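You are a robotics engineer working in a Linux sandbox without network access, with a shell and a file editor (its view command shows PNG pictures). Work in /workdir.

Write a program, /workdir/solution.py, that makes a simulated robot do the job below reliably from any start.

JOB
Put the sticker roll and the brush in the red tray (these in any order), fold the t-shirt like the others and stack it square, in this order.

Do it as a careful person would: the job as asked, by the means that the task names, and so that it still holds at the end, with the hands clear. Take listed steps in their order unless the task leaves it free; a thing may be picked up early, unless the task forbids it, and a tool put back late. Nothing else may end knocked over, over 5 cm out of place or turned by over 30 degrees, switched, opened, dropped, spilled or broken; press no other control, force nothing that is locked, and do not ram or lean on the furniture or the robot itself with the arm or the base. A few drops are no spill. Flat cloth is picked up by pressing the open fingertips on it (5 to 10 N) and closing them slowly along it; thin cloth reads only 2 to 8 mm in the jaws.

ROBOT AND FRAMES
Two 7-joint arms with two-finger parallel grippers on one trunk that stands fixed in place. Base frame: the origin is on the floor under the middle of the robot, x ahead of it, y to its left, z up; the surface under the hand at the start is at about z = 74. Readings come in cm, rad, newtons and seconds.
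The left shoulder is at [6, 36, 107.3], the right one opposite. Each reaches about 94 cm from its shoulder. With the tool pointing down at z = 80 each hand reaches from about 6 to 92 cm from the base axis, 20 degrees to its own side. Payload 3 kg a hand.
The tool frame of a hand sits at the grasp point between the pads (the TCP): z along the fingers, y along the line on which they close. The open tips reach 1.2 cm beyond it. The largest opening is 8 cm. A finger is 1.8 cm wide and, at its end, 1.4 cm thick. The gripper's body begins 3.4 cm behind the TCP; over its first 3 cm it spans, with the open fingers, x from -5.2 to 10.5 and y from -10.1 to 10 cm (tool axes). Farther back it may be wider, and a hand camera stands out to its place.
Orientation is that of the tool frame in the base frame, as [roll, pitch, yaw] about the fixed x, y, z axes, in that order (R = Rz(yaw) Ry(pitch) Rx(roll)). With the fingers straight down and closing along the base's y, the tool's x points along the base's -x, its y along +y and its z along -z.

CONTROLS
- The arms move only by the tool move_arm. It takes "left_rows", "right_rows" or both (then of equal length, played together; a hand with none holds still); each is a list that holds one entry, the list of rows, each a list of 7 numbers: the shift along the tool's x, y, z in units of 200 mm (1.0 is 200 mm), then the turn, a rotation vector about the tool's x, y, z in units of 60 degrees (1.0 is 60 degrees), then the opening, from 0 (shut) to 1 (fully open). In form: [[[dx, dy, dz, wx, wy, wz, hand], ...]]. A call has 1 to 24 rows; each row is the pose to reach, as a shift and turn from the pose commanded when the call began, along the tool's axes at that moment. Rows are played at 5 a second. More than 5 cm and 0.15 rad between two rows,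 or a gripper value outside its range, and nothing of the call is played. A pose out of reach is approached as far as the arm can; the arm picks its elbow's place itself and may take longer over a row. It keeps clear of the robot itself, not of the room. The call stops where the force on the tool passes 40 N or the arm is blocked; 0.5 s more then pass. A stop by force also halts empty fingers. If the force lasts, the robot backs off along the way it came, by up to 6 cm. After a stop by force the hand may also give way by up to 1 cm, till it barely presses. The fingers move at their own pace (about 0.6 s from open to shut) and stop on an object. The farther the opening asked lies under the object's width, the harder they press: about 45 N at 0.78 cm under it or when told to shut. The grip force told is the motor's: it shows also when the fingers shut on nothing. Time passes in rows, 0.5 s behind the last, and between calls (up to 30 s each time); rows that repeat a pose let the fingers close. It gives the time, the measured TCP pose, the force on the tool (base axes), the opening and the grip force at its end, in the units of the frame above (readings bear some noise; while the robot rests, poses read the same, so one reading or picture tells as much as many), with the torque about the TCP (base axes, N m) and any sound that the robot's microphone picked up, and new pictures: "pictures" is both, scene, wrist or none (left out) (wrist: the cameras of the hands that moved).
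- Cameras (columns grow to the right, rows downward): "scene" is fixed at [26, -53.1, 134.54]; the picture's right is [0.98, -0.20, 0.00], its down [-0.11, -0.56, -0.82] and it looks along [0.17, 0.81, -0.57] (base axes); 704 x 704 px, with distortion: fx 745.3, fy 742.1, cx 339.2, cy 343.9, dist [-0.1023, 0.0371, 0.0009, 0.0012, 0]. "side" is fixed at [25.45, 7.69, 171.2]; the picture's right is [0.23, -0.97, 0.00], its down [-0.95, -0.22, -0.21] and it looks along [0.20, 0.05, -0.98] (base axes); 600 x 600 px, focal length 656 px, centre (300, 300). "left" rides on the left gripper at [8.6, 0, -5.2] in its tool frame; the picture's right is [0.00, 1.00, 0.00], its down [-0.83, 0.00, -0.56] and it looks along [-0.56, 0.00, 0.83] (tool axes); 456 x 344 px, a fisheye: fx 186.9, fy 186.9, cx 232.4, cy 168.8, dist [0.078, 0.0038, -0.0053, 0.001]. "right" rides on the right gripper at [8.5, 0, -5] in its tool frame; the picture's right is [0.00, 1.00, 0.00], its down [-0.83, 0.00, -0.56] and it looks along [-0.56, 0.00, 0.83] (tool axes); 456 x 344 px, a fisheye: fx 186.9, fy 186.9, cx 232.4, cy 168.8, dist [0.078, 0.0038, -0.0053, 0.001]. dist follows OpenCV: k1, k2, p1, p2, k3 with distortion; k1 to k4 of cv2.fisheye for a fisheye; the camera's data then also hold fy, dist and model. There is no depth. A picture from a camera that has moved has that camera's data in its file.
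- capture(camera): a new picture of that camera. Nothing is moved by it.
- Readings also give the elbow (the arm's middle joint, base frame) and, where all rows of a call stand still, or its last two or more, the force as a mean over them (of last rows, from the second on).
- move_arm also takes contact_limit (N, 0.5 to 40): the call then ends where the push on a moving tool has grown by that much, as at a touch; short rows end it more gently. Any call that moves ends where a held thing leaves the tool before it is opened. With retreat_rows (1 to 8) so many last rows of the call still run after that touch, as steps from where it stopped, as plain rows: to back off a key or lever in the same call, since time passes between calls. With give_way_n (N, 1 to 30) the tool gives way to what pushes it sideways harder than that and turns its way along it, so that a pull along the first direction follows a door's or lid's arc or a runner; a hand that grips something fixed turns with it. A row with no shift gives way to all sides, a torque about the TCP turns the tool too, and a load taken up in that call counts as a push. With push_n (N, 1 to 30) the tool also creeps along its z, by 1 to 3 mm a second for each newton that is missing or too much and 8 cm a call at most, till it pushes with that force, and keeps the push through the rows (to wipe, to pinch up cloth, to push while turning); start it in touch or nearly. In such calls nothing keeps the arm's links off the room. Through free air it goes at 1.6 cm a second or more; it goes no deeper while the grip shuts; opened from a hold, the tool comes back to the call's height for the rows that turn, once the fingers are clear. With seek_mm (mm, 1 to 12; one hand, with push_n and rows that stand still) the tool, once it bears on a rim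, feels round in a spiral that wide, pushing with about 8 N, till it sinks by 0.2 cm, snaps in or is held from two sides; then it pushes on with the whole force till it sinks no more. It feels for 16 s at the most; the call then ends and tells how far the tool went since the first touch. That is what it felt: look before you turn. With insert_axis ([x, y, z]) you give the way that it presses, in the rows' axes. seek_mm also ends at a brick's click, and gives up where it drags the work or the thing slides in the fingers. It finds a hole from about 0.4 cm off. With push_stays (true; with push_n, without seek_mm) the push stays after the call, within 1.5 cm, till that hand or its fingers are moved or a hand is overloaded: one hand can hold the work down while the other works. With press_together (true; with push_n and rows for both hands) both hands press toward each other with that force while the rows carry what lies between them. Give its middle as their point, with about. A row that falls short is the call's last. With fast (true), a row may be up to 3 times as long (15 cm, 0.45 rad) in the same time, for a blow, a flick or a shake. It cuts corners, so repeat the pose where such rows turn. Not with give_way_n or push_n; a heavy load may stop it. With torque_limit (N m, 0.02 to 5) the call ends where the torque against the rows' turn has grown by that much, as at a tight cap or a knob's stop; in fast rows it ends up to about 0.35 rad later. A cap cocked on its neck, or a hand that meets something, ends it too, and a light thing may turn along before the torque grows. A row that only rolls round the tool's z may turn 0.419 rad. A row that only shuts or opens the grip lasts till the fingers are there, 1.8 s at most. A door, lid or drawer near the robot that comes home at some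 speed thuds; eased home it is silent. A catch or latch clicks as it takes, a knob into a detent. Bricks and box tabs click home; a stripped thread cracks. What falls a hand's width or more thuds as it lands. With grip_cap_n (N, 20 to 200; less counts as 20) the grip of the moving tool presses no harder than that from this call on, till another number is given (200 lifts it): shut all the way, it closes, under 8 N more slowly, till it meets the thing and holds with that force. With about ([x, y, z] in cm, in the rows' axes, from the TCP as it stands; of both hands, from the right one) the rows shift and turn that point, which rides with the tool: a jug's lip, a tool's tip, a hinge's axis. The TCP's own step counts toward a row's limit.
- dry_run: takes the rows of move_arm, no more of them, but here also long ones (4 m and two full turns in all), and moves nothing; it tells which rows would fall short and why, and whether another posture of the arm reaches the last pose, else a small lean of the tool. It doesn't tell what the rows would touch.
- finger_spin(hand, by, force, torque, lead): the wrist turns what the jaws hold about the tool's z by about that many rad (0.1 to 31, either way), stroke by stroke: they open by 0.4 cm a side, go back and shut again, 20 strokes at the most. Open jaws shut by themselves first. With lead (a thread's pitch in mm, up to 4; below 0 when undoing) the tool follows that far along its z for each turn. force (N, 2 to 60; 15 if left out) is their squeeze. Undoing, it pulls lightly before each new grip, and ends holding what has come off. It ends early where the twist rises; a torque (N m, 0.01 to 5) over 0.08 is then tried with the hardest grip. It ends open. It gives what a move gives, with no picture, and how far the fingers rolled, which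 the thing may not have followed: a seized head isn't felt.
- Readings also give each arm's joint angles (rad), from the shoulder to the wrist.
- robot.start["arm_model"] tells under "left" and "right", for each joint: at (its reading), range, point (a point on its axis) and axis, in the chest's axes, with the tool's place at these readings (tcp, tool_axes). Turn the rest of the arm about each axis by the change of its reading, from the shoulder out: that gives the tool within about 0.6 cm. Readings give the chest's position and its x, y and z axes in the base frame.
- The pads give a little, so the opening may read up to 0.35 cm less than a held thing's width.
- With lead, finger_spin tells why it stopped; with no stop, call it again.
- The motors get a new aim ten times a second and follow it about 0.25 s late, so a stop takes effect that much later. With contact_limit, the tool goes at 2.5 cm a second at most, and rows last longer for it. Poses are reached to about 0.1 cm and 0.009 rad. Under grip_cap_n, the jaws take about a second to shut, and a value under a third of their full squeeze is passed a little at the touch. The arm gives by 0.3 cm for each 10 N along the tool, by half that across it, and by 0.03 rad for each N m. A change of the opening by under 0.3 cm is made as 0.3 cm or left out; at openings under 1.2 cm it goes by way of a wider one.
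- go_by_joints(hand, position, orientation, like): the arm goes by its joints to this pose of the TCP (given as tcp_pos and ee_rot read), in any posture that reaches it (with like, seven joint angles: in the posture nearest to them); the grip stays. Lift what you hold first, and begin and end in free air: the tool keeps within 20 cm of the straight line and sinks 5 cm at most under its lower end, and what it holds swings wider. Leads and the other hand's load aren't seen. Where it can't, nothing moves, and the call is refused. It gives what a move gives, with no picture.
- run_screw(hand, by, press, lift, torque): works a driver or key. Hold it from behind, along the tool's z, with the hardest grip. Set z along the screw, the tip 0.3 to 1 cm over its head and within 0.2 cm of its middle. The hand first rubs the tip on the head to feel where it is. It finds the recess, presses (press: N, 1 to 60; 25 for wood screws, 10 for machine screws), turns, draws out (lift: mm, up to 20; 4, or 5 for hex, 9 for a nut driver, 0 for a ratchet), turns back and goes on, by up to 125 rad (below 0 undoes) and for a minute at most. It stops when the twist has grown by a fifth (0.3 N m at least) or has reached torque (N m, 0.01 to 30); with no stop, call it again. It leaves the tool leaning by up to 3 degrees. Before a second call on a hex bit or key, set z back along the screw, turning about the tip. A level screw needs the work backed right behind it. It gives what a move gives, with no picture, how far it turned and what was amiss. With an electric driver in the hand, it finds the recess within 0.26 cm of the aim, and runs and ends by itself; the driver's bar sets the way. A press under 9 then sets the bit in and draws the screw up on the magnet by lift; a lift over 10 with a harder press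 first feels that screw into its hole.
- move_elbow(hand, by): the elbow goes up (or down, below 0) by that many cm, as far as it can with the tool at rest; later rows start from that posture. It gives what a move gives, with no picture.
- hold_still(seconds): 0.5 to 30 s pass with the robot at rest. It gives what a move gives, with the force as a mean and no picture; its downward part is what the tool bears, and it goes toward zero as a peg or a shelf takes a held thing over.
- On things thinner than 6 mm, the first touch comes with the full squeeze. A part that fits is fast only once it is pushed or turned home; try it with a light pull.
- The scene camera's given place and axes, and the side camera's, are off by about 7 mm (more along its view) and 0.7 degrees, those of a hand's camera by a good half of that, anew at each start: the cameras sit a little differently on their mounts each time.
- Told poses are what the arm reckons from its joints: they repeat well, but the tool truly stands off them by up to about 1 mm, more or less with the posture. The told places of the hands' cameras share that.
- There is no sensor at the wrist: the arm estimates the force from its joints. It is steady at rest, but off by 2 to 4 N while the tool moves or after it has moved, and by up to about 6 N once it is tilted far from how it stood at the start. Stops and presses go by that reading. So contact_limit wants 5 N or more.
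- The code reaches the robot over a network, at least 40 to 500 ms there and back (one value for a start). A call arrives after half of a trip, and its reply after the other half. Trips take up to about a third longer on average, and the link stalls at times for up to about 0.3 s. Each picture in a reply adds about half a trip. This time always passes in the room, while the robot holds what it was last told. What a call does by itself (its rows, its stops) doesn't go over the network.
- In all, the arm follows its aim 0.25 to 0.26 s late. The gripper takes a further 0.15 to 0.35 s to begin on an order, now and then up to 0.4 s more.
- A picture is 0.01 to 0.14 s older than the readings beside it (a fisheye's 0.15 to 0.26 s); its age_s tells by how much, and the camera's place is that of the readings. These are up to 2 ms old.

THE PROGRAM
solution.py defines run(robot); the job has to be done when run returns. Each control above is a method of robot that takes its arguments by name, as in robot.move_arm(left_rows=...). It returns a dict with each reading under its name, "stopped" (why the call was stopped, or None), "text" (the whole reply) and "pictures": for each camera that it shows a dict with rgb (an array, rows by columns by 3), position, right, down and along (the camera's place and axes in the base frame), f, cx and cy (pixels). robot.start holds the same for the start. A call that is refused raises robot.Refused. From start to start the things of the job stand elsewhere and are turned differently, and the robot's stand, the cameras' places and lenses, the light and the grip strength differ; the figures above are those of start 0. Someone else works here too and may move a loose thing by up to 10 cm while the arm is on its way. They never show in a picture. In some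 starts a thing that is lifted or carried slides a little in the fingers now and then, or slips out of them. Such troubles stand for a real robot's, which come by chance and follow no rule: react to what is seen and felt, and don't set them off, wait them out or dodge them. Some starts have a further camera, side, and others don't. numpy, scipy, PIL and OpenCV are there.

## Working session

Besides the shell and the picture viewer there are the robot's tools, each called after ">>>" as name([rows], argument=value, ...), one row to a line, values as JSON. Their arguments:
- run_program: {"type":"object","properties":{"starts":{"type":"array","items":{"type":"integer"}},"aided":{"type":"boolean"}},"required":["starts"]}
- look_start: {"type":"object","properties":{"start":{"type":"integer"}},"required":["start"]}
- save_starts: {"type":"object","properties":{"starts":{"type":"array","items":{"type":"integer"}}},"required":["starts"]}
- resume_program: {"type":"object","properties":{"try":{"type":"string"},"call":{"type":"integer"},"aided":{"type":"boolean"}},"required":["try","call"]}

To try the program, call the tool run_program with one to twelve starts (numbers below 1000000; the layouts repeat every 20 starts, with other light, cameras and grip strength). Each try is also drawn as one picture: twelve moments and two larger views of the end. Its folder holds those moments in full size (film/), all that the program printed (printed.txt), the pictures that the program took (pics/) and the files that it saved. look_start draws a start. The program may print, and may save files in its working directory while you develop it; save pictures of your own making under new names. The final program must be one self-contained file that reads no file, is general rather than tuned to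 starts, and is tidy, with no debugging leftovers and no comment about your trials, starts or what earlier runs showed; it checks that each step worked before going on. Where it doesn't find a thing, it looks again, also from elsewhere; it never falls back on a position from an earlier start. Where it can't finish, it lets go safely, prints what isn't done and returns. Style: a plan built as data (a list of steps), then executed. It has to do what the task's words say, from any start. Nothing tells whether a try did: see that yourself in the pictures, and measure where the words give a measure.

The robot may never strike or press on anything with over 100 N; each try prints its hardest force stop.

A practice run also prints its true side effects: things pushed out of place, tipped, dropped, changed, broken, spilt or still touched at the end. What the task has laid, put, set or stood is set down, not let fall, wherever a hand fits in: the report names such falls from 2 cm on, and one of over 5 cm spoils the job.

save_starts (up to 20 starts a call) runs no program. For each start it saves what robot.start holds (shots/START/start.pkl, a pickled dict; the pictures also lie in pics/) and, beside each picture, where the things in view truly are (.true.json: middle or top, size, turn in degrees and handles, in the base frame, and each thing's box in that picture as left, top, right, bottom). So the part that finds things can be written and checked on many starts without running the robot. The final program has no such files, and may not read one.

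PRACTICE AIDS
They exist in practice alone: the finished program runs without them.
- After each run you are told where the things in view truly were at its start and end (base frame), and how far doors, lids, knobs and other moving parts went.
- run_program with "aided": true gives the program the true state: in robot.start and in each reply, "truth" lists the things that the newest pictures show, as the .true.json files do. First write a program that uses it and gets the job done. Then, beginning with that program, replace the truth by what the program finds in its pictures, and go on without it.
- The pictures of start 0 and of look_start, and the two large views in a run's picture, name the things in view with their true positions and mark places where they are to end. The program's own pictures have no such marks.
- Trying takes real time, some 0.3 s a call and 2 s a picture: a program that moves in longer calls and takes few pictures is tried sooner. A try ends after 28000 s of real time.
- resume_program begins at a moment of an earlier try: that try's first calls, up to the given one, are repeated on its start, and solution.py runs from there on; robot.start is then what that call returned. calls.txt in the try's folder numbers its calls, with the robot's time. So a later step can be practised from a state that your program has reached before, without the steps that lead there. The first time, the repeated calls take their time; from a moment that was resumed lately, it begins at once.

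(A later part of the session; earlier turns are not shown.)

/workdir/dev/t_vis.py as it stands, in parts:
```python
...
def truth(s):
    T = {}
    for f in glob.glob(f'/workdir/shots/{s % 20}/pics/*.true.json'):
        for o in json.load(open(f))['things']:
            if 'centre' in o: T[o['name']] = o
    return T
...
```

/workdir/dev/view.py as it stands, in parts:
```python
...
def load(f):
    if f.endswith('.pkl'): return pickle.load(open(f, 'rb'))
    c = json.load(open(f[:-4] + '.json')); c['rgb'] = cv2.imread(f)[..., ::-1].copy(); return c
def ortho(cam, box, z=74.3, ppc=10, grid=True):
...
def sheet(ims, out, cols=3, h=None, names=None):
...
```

```bash
cd /workdir; cat dev/view.py dev/grid.py dev/fake.py dev/t_vis.py dev/e9.py; ls runs/009_start6 runs/009_start6/* | head -80; cat /tmp/w/chk.py
```

```text
import sys, pickle, json, glob, os, numpy as np, cv2
sys.path.insert(0, '/workdir/dev')
from base import project
def load(f):
    if f.endswith('.pkl'): return pickle.load(open(f, 'rb'))
    c = json.load(open(f[:-4] + '.json')); c['rgb'] = cv2.imread(f)[..., ::-1].copy(); return c
def ortho(cam, box, z=74.3, ppc=10, grid=True):
    x0, x1, y0, y1 = box
    X, Y = np.meshgrid(np.arange(x1, x0, -1 / ppc), np.arange(y1, y0, -1 / ppc), indexing='ij')
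    u, v, ok = project(cam, np.stack([X, Y, np.full_like(X, z)], -1))
    im = cv2.remap(np.ascontiguousarray(cam['rgb']), u.astype('f4'), v.astype('f4'), cv2.INTER_CUBIC); im[~ok] = 0
    im = np.clip(255 * (im / 255.) ** 0.75, 0, 255).astype('u1')
    if grid:
        for x in range(int(np.ceil(x0 / 5) * 5), int(x1) + 1, 5):
            for y in range(int(np.ceil(y0 / 5) * 5), int(y1) + 1, 5):
                cv2.drawMarker(im, (int(round((y1 - y) * ppc)), int(round((x1 - x) * ppc))), (255, 0, 255), cv2.MARKER_CROSS, 5 if (x % 10 or y % 10) else 9)
            if x % 10 == 0: cv2.putText(im, str(x), (2, int((x1 - x) * ppc) + 4), 0, .4, (255, 255, 0))
        for y in range(int(np.ceil(y0 / 10) * 10), int(y1) + 1, 10): cv2.putText(im, str(y), (int((y1 - y) * ppc) - 10, 12), 0, .4, (255, 255, 0))
    return im
def sheet(ims, out, cols=3, h=None, names=None):
    if h: ims = [cv2.resize(i, (int(i.shape[1] * h / i.shape[0]), h), interpolation=cv2.INTER_AREA if i.shape[0] > h else cv2.INTER_CUBIC) for i in ims]
    H = max(i.shape[0] for i in ims); W = max(i.shape[1] for i in ims); rows = -(-len(ims) // cols)
    M = np.zeros((rows * H, min(cols, len(ims)) * W, 3), 'u1')
    for k, i in enumerate(ims):
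        i = np.ascontiguousarray(i)
        if names: cv2.putText(i, names[k], (25, i.shape[0] - 8), 0, .5, (255, 60, 60), 2)
        M[k // cols * H:k // cols * H + i.shape[0], k % cols * W:k % cols * W + i.shape[1]] = i
    cv2.imwrite(out, M[..., ::-1], [cv2.IMWRITE_JPEG_QUALITY, 88])
def last(): return sorted(glob.glob('/workdir/runs/*'))[-1]
if __name__ == '__main__':
    # view.py [run] cols h : all pkl of a run; names with _o are drawn from above
    run = last() if sys.argv[1] == '-' else glob.glob('/workdir/runs/' + sys.argv[1] + '*')[0]
    box = eval(sys.argv[2]); cols = int(sys.argv[3]); h = int(sys.argv[4]); pat = sys.argv[5] if len(sys.argv) > 5 else '*'
    fs = sorted(glob.glob(run + '/' + pat + '.pkl'))
    ims = [ortho(load(f), box) if '_o' in os.path.basename(f) else np.clip(255 * (load(f)['rgb'] / 255.) ** .75, 0, 255).astype('u1') for f in fs]
    sheet(ims, '/workdir/v/a.jpg', cols, h, [os.path.basename(f)[:-4] for f in fs])
import sys; sys.path.insert(0,'/workdir/dev')
from view import *
# grid.py batch per_row h names : one group of tiles per try, cropped round the cloth
batch, per, h, pats = sys.argv[1], int(sys.argv[2]), int(sys.argv[3]), sys.argv[4].split(',')
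runs = sum([sorted(glob.glob('/workdir/runs/'+b+('*' if '_' not in b else '')), key=lambda r:int(r.split('start')[1].split('_')[0])) for b in batch.split(',')],[])
ims=[];names=[]
for run in runs:
    s=run.split('start')[1]
    for n in pats:
        fs=sorted(glob.glob(run+'/'+n+'.pkl'))
        if not fs: im=np.zeros((h,h,3),'u1')
        else:
            c=load(fs[-1]); p=np.array(c['position']); n=os.path.basename(fs[-1])[:-4]
            if '_o' in n or '_p' in n:
                r=31 if n[0]=='a' else 20
                im=ortho(c,(p[0]-r-1,p[0]+r-1,p[1]-r,p[1]+r),z=78.5 if '_p' in n else 74.8)
            else:
                im=np.clip(255*(c['rgb']/255.)**.75,0,255).astype('u1')[:,56:400]
        ims.append(im); names.append(s+' '+n)
sheet(ims,'/workdir/v/a.jpg',per*len(pats),h,names)
"""Kinematic stand-in that replays saved pictures: catches crashes and refused rows before a real try."""
import sys, pickle, numpy as np, os
from scipy.spatial.transform import Rotation as Rot
class Fake:
    class Refused(Exception): pass
    def __init__(s, start, pics):
        s.start = pickle.load(open(f'/workdir/shots/{start}/start.pkl', 'rb')); s.st = dict(s.start); s.pics = pics; s.k = 0
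    def move_arm(s, **kw):
        n = set()
        for h in ('left', 'right'):
            if h + '_rows' not in kw: continue
            rows = np.array(kw[h + '_rows'][0]); assert 1 <= len(rows) <= 24; n.add(len(rows))
            full = np.vstack([np.zeros(7), rows])
            assert np.linalg.norm(np.diff(full[:, :3], axis=0), axis=1).max() * 20 <= 5, 'step'
            r = Rot.from_rotvec(full[:, 3:6] * np.pi / 3); assert (r[:-1].inv() * r[1:]).magnitude().max() <= 0.15, 'turn'
            R = Rot.from_euler('xyz', s.st[h + '_ee_rot'])
            s.st[h + '_tcp_pos'] = list(np.round(np.array(s.st[h + '_tcp_pos']) + R.apply(rows[-1, :3] * 20), 2))
            s.st[h + '_ee_rot'] = list((R * r[-1]).as_euler('xyz')); s.st[h + '_gripper_width'] = max(0.35, rows[-1, 6] * 8)
        assert len(n) == 1
        s.st['time_s'] += n.pop() / 5 + 0.8
        return dict(s.st)
    def capture(s, camera):
        return dict(s.st, pictures={camera: s.pics(camera, s)})
import sys, glob, pickle, json, time, numpy as np
src = open('/workdir/src/a_geometry.py').read() + open('/workdir/src/b_vision.py').read(); exec(src)
def truth(s):
    T = {}
    for f in glob.glob(f'/workdir/shots/{s % 20}/pics/*.true.json'):
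        for o in json.load(open(f))['things']:
            if 'centre' in o: T[o['name']] = o
    return T
if __name__ == '__main__':
  for r in sorted(glob.glob('/workdir/runs/010*')):
    s = int(r.split('start')[1]); T = truth(s); P = {n: pickle.load(open(f'{r}/{n}.pkl', 'rb')) for n in 'L1 L2 L3 R1 R2 R3'.split()}
    t = time.time(); E = {h: mount_error([P[h + k] for k in '123']) for h in 'LR'}; print(s, 'L', E['L'].round(2), 'R', E['R'].round(2), '%.1fs' % (time.time() - t))
    x0 = T['teal t-shirt']['corners'][0][0]; y0 = T['teal t-shirt']['centre'][1]
    out = ''
    for e in (np.zeros(6), E['R']):
        v = TopView(remounted(P['R3'], e), CLOTH); p = v.outlines(v.teal(), 600)[0] - [x0, y0]
        sel = (p[:, 0] > 4) & (p[:, 0] < 24); out += ' | hem %.2f L %.2f R %.2f tips %.2f %.2f' % (np.median(p[(p[:, 0] < 3) & (abs(p[:, 1]) < 15), 0]), np.median(p[sel & (p[:, 1] > 0), 1]), np.median(p[sel & (p[:, 1] < 0), 1]), p[:, 1].max(), p[:, 1].min())
    print('   ', out); out = ''
    for n in ('L1', 'L2', 'L3'):
        c = remounted(P[n], E['L'])
        for name, f in (('sticker roll', find_roll), ('brush', find_brush), ('red tray', find_tray)):
            o = f(c); tr = T.get(name)
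            out += ' %s:' % name[0] + ('-' if o is None else '?' if tr is None else '%.1f,%.1f' % tuple(o.origin - tr['centre'][:2]) + ('' if name[0] == 's' else '/%.0f' % nearest(o.angle - tr['yaw'], 0, 180)))
        out += ' |'
    print('   ', out)
def run(robot):
    A = Arms(robot); s = robot.start
    print(s["left_tcp_pos"], s["right_tcp_pos"], np.round(s["left_ee_rot"], 2), np.round(s["right_ee_rot"], 2))
    A.move(step=4.5, turn=.14, left=eye((58, 20), 120), right=eye((52, -48), 118)); A.snap("left", "L1"); A.snap("right", "R1")
    A.move(step=4.5, turn=.14, left=eye((44, 12), 108, -100), right=eye((46, -36), 112, 120)); A.snap("left", "L2"); A.snap("right", "R2")
    A.move(step=4.5, turn=.14, left=eye((40, 20), 104, 0), right=eye((57, -20), 120)); A.snap("left", "L3"); A.snap("right", "R3")
runs/009_start6/0_p.pkl
runs/009_start6/a0_o.pkl
runs/009_start6/a1_o.pkl
runs/009_start6/a2_o.pkl
runs/009_start6/c2_o.pkl
runs/009_start6/calls.txt
runs/009_start6/d1_o.pkl
runs/009_start6/e2r.pkl
runs/009_start6/f_p.pkl
runs/009_start6/film.png
runs/009_start6/printed.txt
runs/009_start6/solution.py

runs/009_start6:
0_p.pkl
a0_o.pkl
a1_o.pkl
a2_o.pkl
c2_o.pkl
calls.txt
d1_o.pkl
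e2r.pkl
f_p.pkl
film
film.png
pics
printed.txt
solution.py

runs/009_start6/film:
00_0s.png
01_13s.png
02_18s.png
03_32s.png
04_46s.png
05_52s.png
06_66s.png
07_73s.png
08_84s.png
09_96s.png
10_101s.png
11_108s.png

runs/009_start6/pics:
000_left.json
000_left.png
000_right.json
000_right.png
000_scene.json
000_scene.png
000_side.json
000_side.png
002_right.json
002_right.png
005_right.json
005_right.png
007_right.json
007_right.png
018_right.json
018_right.png
029_right.json
029_right.png
037_right.json
037_right.png
044_right.json
044_right.png
056_right.json
056_right.png
063_right.json
063_right.png
import sys, pickle, glob; sys.path.insert(0,'/workdir/dev')
from fake import Fake
src=open('/workdir/solution.py').read()
g={}; exec(src,g)
run=glob.glob('/workdir/runs/008_start1')[0]
def snap(s,cam,name=None):
    if name in('d1_o','d2_o'): name='d_o'
    try: return pickle.load(open(f'{run}/{name}.pkl','rb'))
    except Exception: return None
g['Arms'].snap=snap
for k in g['VAR']:
    g['which']=lambda r:k
    print('==',k); f=Fake(1,None); g['run'](f); print('time',f.st['time_s'])
```

View /workdir/start0/pics/000_scene.png

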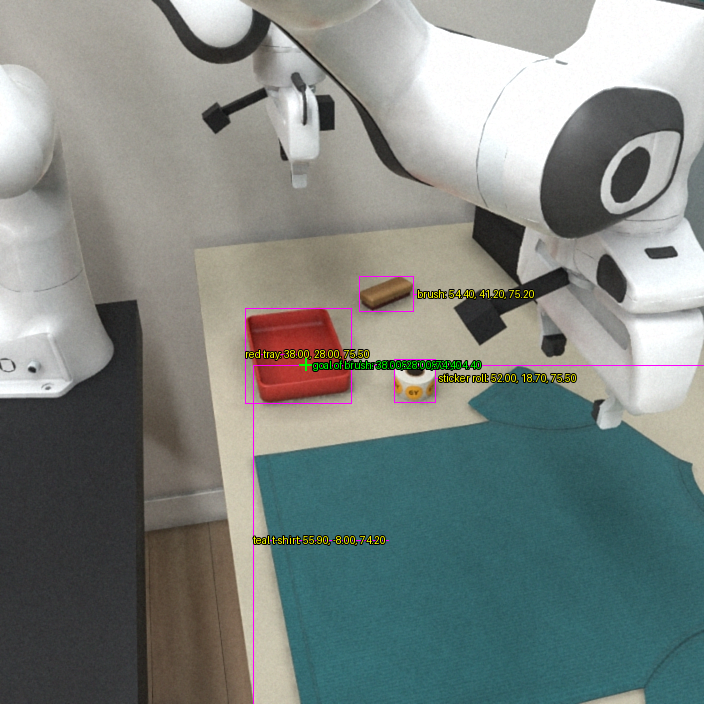

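```bash
cd /workdir; python3 dev/grid.py 009_start6,009_start19,009_start0,009_start13 1 330 0_p,a2_o,d1_o,e2r,f_p; cat runs/009_start6/printed.txt; cat runs/009_start19/printed.txt; python3 -c "
import json,glob
for f in glob.glob('shots/6/pics/*.true.json'):
    d=json.load(open(f))
    for o in d['things']:
        if 'shirt' in o['name'] or 'pile' in o['name'] or 'goal' in o['name']: print(f[-25:],o)
"
```

```text
 pinch r z75.58 w0.39 l z75.41 w0.39; held 0.39 0.39
 pinch r z75.49 w0.37 l z75.41 w0.37; held 0.37 0.36
two [30.2 -8. ] -0.7 20.1
 pinch l z75.73 w0.72 r z75.67 w0.41; dragged 20.0 H 27.0 held 0.47 0.37
pack [48.  -8.6] 0.0 24.8 20.5 fill 0.89
 pinch r z76.01 w0.65; far 68.0 turn -179 -179 held 0.36
SHORT 103.8 None 10.1 [('right', [34.2, -44.4, 80.9], [29.7, -44.5, 89.9])] time_s: 103.8
 pinch r z75.43 w0.40 l z75.44 w0.38; held 0.38 0.38
 pinch r z75.47 w0.42 l z75.45 w0.53; held 0.53 0.42
two [ 24.4 -13. ] 0.3 20.0
 pinch l z75.65 w0.30 r z75.60 w0.35; dragged 7.7 H 19 held 0.3 0.35
pack [ 44.  -12.9] 181.7 26.0 20.5 fill 0.89
 pinch r z75.51 w0.48; far 56.0 turn -171 -171 held 0.43
6/pics/000_side.true.json {'name': 'teal t-shirt', 'centre': [55.9, -8.0, 74.2], 'corners': [[29.9, 10.2, 74.3], [29.9, -26.2, 74.2], [68.6, -35.4, 74.3], [68.6, 19.5, 74.3]], 'top_z': 74.8, 'own_corners': [[29.9, -26.2, 74.2], [29.9, 10.2, 74.3], [68.6, 19.5, 74.3], [68.6, -35.4, 74.3]], 'lies_open': 1.0, 'neck': [78.3, -8.0, 74.2], 'box': [71, 303, 417, 600]}
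/pics/000_scene.true.json {'name': 'teal t-shirt', 'centre': [55.9, -8.0, 74.2], 'corners': [[29.9, 10.2, 74.3], [29.9, -26.2, 74.2], [68.6, -35.4, 74.3], [68.6, 19.5, 74.3]], 'top_z': 74.8, 'own_corners': [[29.9, -26.2, 74.2], [29.9, 10.2, 74.3], [68.6, 19.5, 74.3], [68.6, -35.4, 74.3]], 'lies_open': 1.0, 'neck': [78.3, -8.0, 74.2], 'box': [66, 397, 510, 716]}
/pics/000_right.true.json {'name': 'teal t-shirt', 'centre': [55.9, -8.0, 74.2], 'corners': [[29.9, 10.2, 74.3], [29.9, -26.2, 74.2], [68.6, -35.4, 74.3], [68.6, 19.5, 74.3]], 'top_z': 74.8, 'own_corners': [[29.9, -26.2, 74.2], [29.9, 10.2, 74.3], [68.6, 19.5, 74.3], [68.6, -35.4, 74.3]], 'lies_open': 1.0, 'neck': [78.3, -8.0, 74.2], 'box': [99, -36, 391, 191]}
6/pics/000_left.true.json {'name': 'teal t-shirt', 'centre': [55.9, -8.0, 74.2], 'corners': [[29.9, 10.2, 74.3], [29.9, -26.2, 74.2], [68.6, -35.4, 74.3], [68.6, 19.5, 74.3]], 'top_z': 74.8, 'own_corners': [[29.9, -26.2, 74.2], [29.9, 10.2, 74.3], [68.6, 19.5, 74.3], [68.6, -35.4, 74.3]], 'lies_open': 1.0, 'neck': [78.3, -8.0, 74.2], 'box': [1, -6, 198, 220]}
```

View /workdir/v/a.jpg

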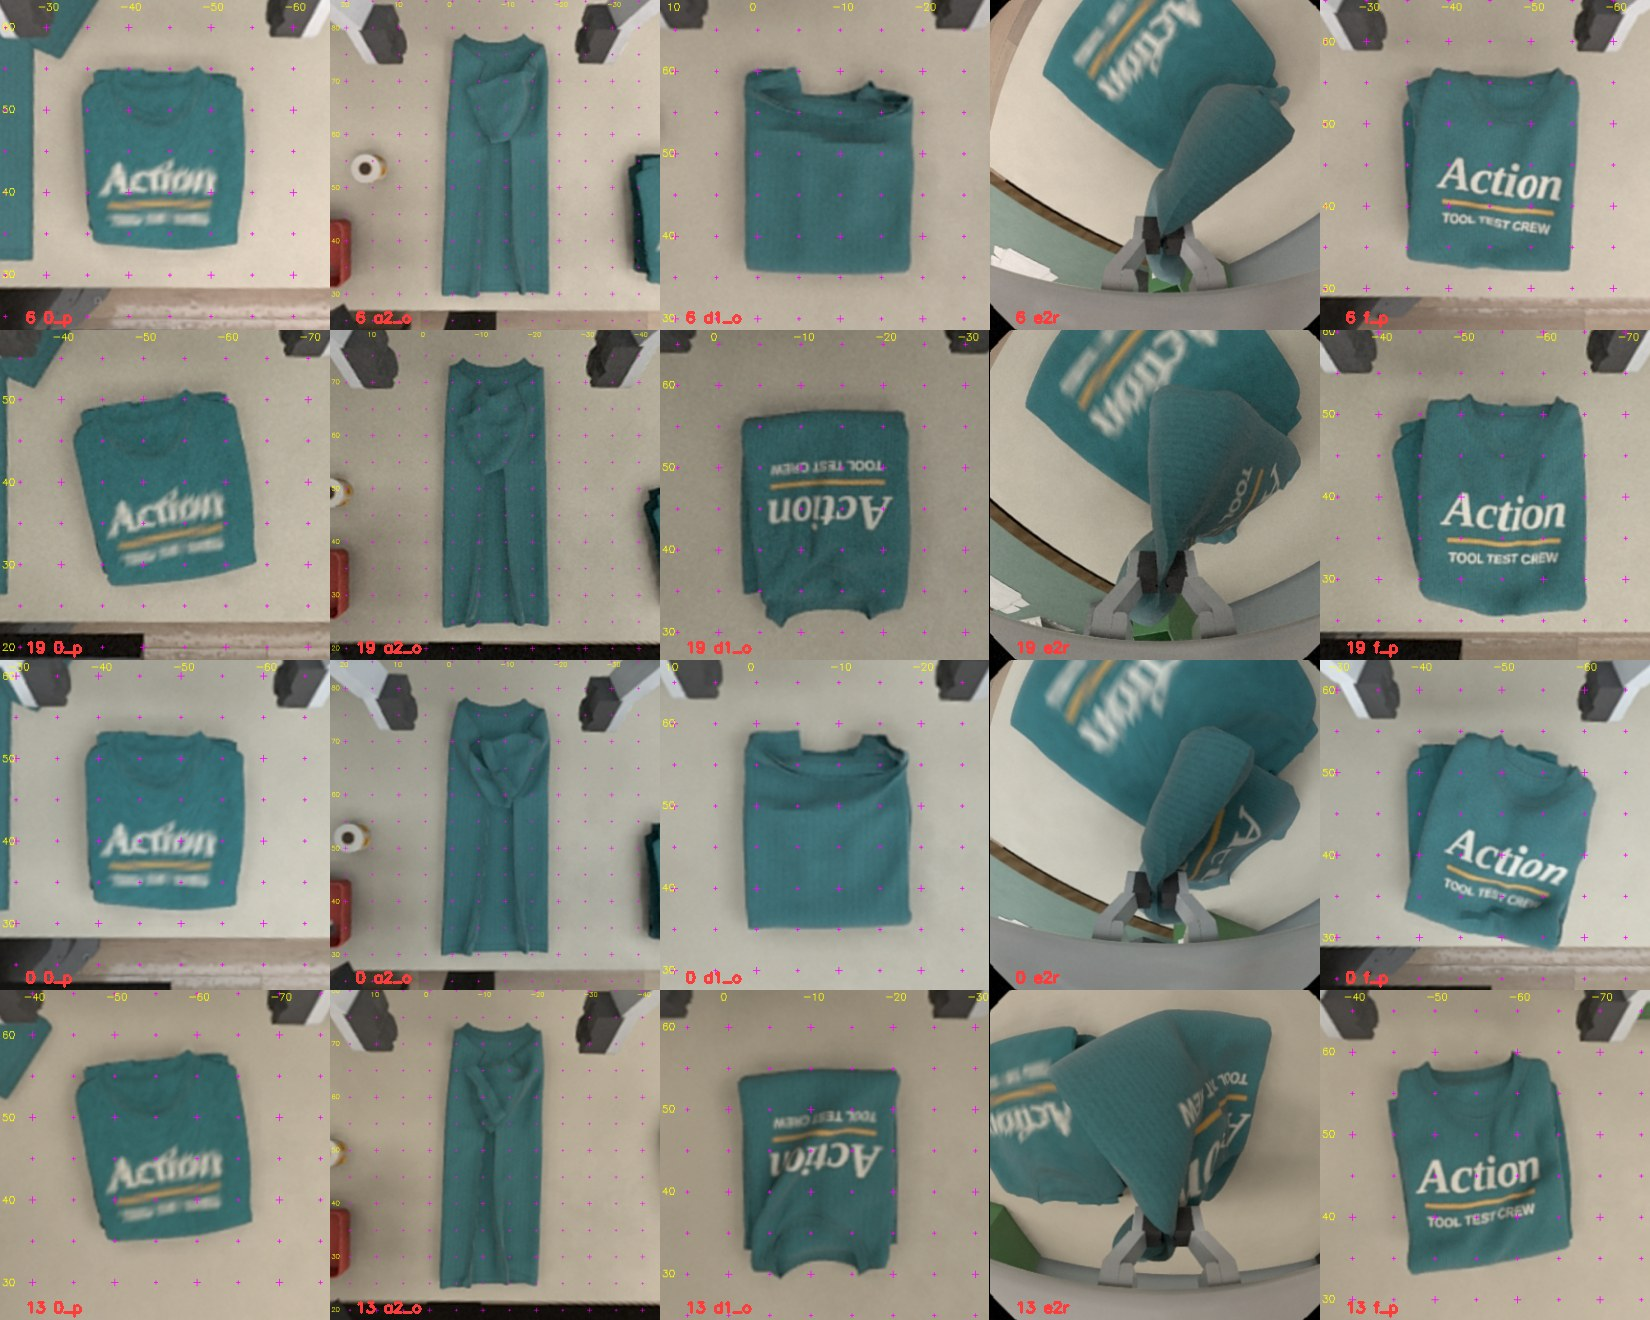

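```bash
cd /workdir; cat > /tmp/w/ls.py <<'E'
import json,glob,sys
sys.path.insert(0,'dev')
from t_vis import truth
for s in range(20):
    T=truth(s); o=str(s)
    for n in T:
        if 'shirt' in n: continue
        t=T[n]; o+=' | %s %.0f,%.0f %s'%(n[:9],*t['centre'][:2], t.get('yaw'))
    print(o)
print(truth(3))
E
python3 /tmp/w/ls.py
```

```text
0 | sticker r 52,19 73.0 | brush 54,41 -155.0 | red tray 38,28 -90.0
1 | sticker r 59,4 97.0 | brush 60,22 -55.0 | box lid 91,29 -86.0 | red tray 43,13 -90.0 | shoe box 91,29 -86.0
2 | sticker r 60,9 88.0 | brush 64,19 26.0 | red tray 43,13 -90.0 | box lid 91,29 -86.0
3 | sticker r 58,15 82.0 | brush 75,15 -83.0 | red tray 43,18 -90.0
4 | sticker r 57,8 106.0 | brush 60,25 149.0 | red tray 43,13 -90.0 | box lid 91,29 -86.0 | shoe box 91,29 -86.0
5 | sticker r 66,8 -83.0 | brush 53,8 74.0 | box lid 86,29 -86.0 | shoe box 86,29 -86.0 | red tray 38,13 -90.0
6 | sticker r 54,15 80.0 | brush 63,35 -139.0 | red tray 38,28 -90.0 | box lid 86,44 -86.0
7 | sticker r 60,19 -51.0 | brush 65,30 111.0 | red tray 38,23 -90.0
8 | sticker r 64,17 45.0 | brush 66,31 -131.0 | red tray 43,18 -90.0 | box lid 91,34 -86.0 | shoe box 91,34 -86.0
9 | sticker r 36,34 97.0 | brush 56,22 162.0 | box lid 81,34 -86.0 | red tray 33,18 -90.0 | shoe box 81,34 -86.0
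10 | sticker r 42,23 29.0 | brush 64,35 157.0 | red tray 49,38 -101.0
11 | sticker r 52,15 71.0 | brush 48,25 -17.0 | red tray 33,23 -90.0 | box lid 81,39 -86.0 | shoe box 81,39 -86.0
12 | sticker r 51,11 172.0 | brush 46,20 -118.0 | box lid 81,29 -86.0 | shoe box 81,29 -86.0 | red tray 33,13 -90.0
13 | sticker r 49,18 119.0 | brush 50,36 87.0 | box lid 81,39 -86.0 | shoe box 81,39 -86.0 | red tray 33,23 -90.0
14 | sticker r 63,16 -146.0 | brush 53,10 4.0 | box lid 81,29 -86.0 | shoe box 81,29 -86.0 | red tray 36,18 -178.0
15 | sticker r 52,14 76.0 | brush 49,24 -79.0 | box lid 81,34 -86.0 | shoe box 81,34 -86.0 | red tray 33,18 -90.0
16 | sticker r 55,2 109.0 | brush 64,24 21.0 | box lid 91,29 -86.0 | shoe box 91,29 -86.0 | red tray 43,13 -90.0
17 | sticker r 60,15 63.0 | brush 62,25 26.0 | red tray 43,23 -90.0 | box lid 91,39 -86.0 | shoe box 91,39 -86.0
18 | sticker r 59,13 -162.0 | brush 57,22 -14.0 | box lid 91,29 -86.0 | red tray 43,13 -90.0 | shoe box 91,29 -86.0
19 | sticker r 49,16 40.0 | brush 61,24 156.0 | box lid 81,39 -86.0 | shoe box 81,39 -86.0 | red tray 33,23 -90.0
{'sticker roll': {'name': 'sticker roll', 'centre': [58.1, 14.9, 75.5], 'size': [5.2, 5.2, 3.0], 'yaw': 82.0, 'tilt': 0, 'foot_top_z': [74.0, 77.0], 'box': [157, 158, 186, 188]}, 'brush': {'name': 'brush', 'centre': [74.8, 15.4, 75.2], 'size': [8.5, 3.4, 2.4], 'yaw': -83.0, 'tilt': 0, 'foot_top_z': [74.0, 76.4], 'box': [169, 215, 203, 232]}, 'teal t-shirt': {'name': 'teal t-shirt', 'centre': [60.9, -18.0, 74.2], 'corners': [[34.9, 0.2, 74.3], [34.9, -36.2, 74.2], [73.6, -45.5, 74.3], [73.6, 9.5, 74.3]], 'top_z': 74.8, 'own_corners': [[34.9, -36.2, 74.2], [34.9, 0.2, 74.3], [73.6, 9.5, 74.3], [73.6, -45.5, 74.3]], 'lies_open': 1.0, 'neck': [83.3, -18.0, 74.2], 'box': [2, 46, 172, 241]}, 'red tray':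 {'name': 'red tray', 'centre': [43.0, 18.0, 75.5], 'size': [17.0, 12.0, 3.0], 'yaw': -90.0, 'tilt': 0, 'foot_top_z': [74.0, 77.0], 'box': [113, 57, 227, 137]}, 'folded teal t-shirt': {'name': 'folded teal t-shirt', 'centre': [47.2, -50.4, 75.0], 'size': [21.5, 24.4, 2.1], 'yaw': -94.0, 'tilt': 0, 'foot_top_z': [73.8, 76.2], 'box': [0, 134, 19, 172]}}
```

```bash
cd /workdir; python3 - <<'E'
import sys,glob; sys.path.insert(0,'dev')
from view import *
ims=[];names=[]
for r in sorted(glob.glob('runs/010*')):
    c=load(r+'/L1.pkl'); ims.append(ortho(c,(20,100,-15,70),z=75,ppc=5)); names.append(r[-2:])
sheet(ims,'v/a.jpg',4,None,names)
E
```

```text
(no output)
```

View /workdir/v/a.jpg

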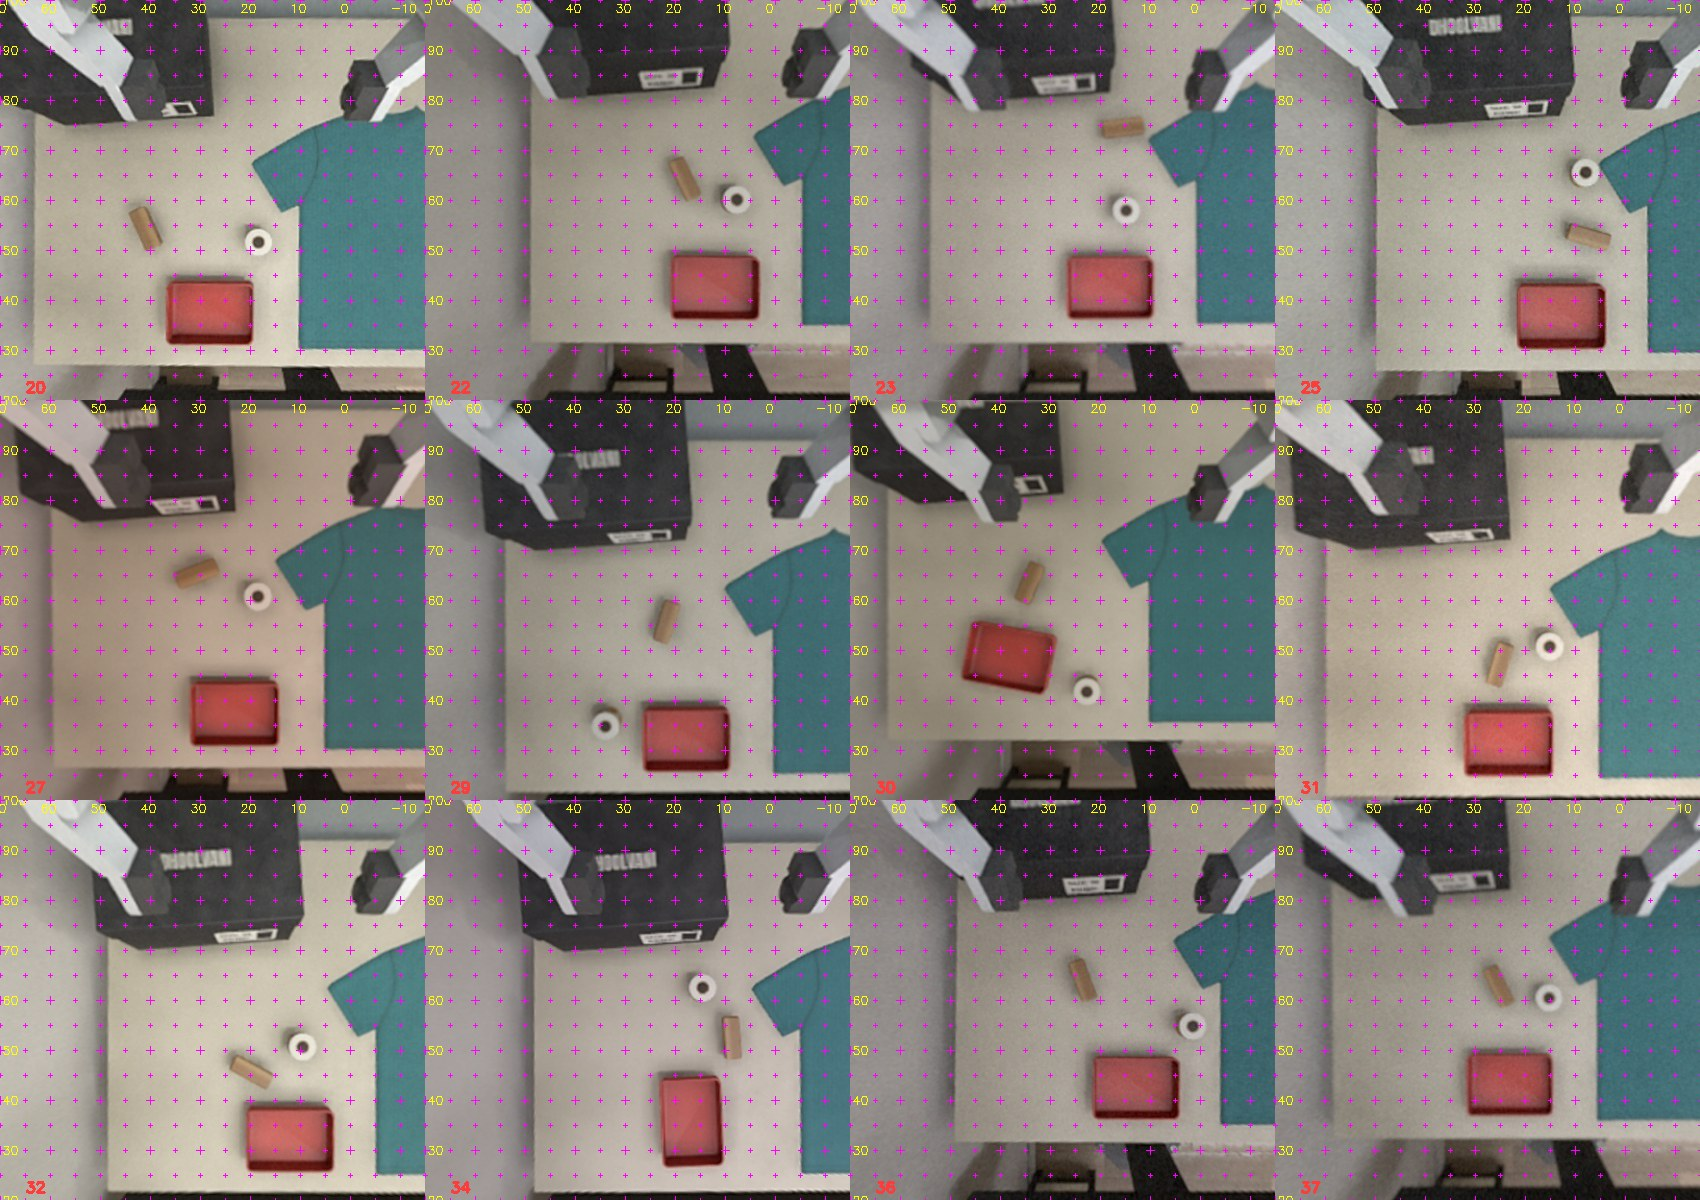

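```bash
cd /workdir; python3 dev/grid.py 009 4 420 d1_o; python3 - <<'E'
import sys; sys.path.insert(0,'dev')
from t_vis import truth
for s in range(20):
    T=truth(s); sh=T['teal t-shirt']; x0=sh['corners'][0][0]; y0=sh['centre'][1]
    print(s,x0,y0,[(n[:12],round(T[n]['centre'][0]-x0,1),round(T[n]['centre'][1]-y0,1),T[n]['yaw'],T[n]['size']) for n in T if 'mag' in n or 'fold' in n])
E
```

```text
0 29.9 -8.0 [('folded teal ', 13.7, -39.6, -92.0, [21.5, 24.4, 2.1])]
1 34.9 -23.0 []
2 34.9 -23.0 []
3 34.9 -18.0 [('folded teal ', 12.3, -32.4, -94.0, [21.5, 24.4, 2.1])]
4 34.9 -23.0 []
5 29.9 -23.0 []
6 29.9 -8.0 []
7 29.9 -13.0 []
8 34.9 -18.0 [('folded teal ', 19.7, -39.6, -89.0, [21.5, 24.4, 2.1])]
9 24.9 -18.0 []
10 34.9 -8.0 []
11 24.9 -13.0 []
12 24.9 -23.0 []
13 24.9 -13.0 []
14 24.9 -23.0 []
15 24.9 -18.0 []
16 34.9 -23.0 [('folded teal ', 16.6, -41.2, -66.0, [21.5, 24.4, 2.1])]
17 34.9 -13.0 [('folded teal ', 23.0, -41.9, -68.0, [21.5, 24.4, 2.1])]
18 34.9 -23.0 [('folded teal ', 18.2, -40.5, -100.0, [21.5, 24.4, 2.1])]
19 24.9 -13.0 []
```

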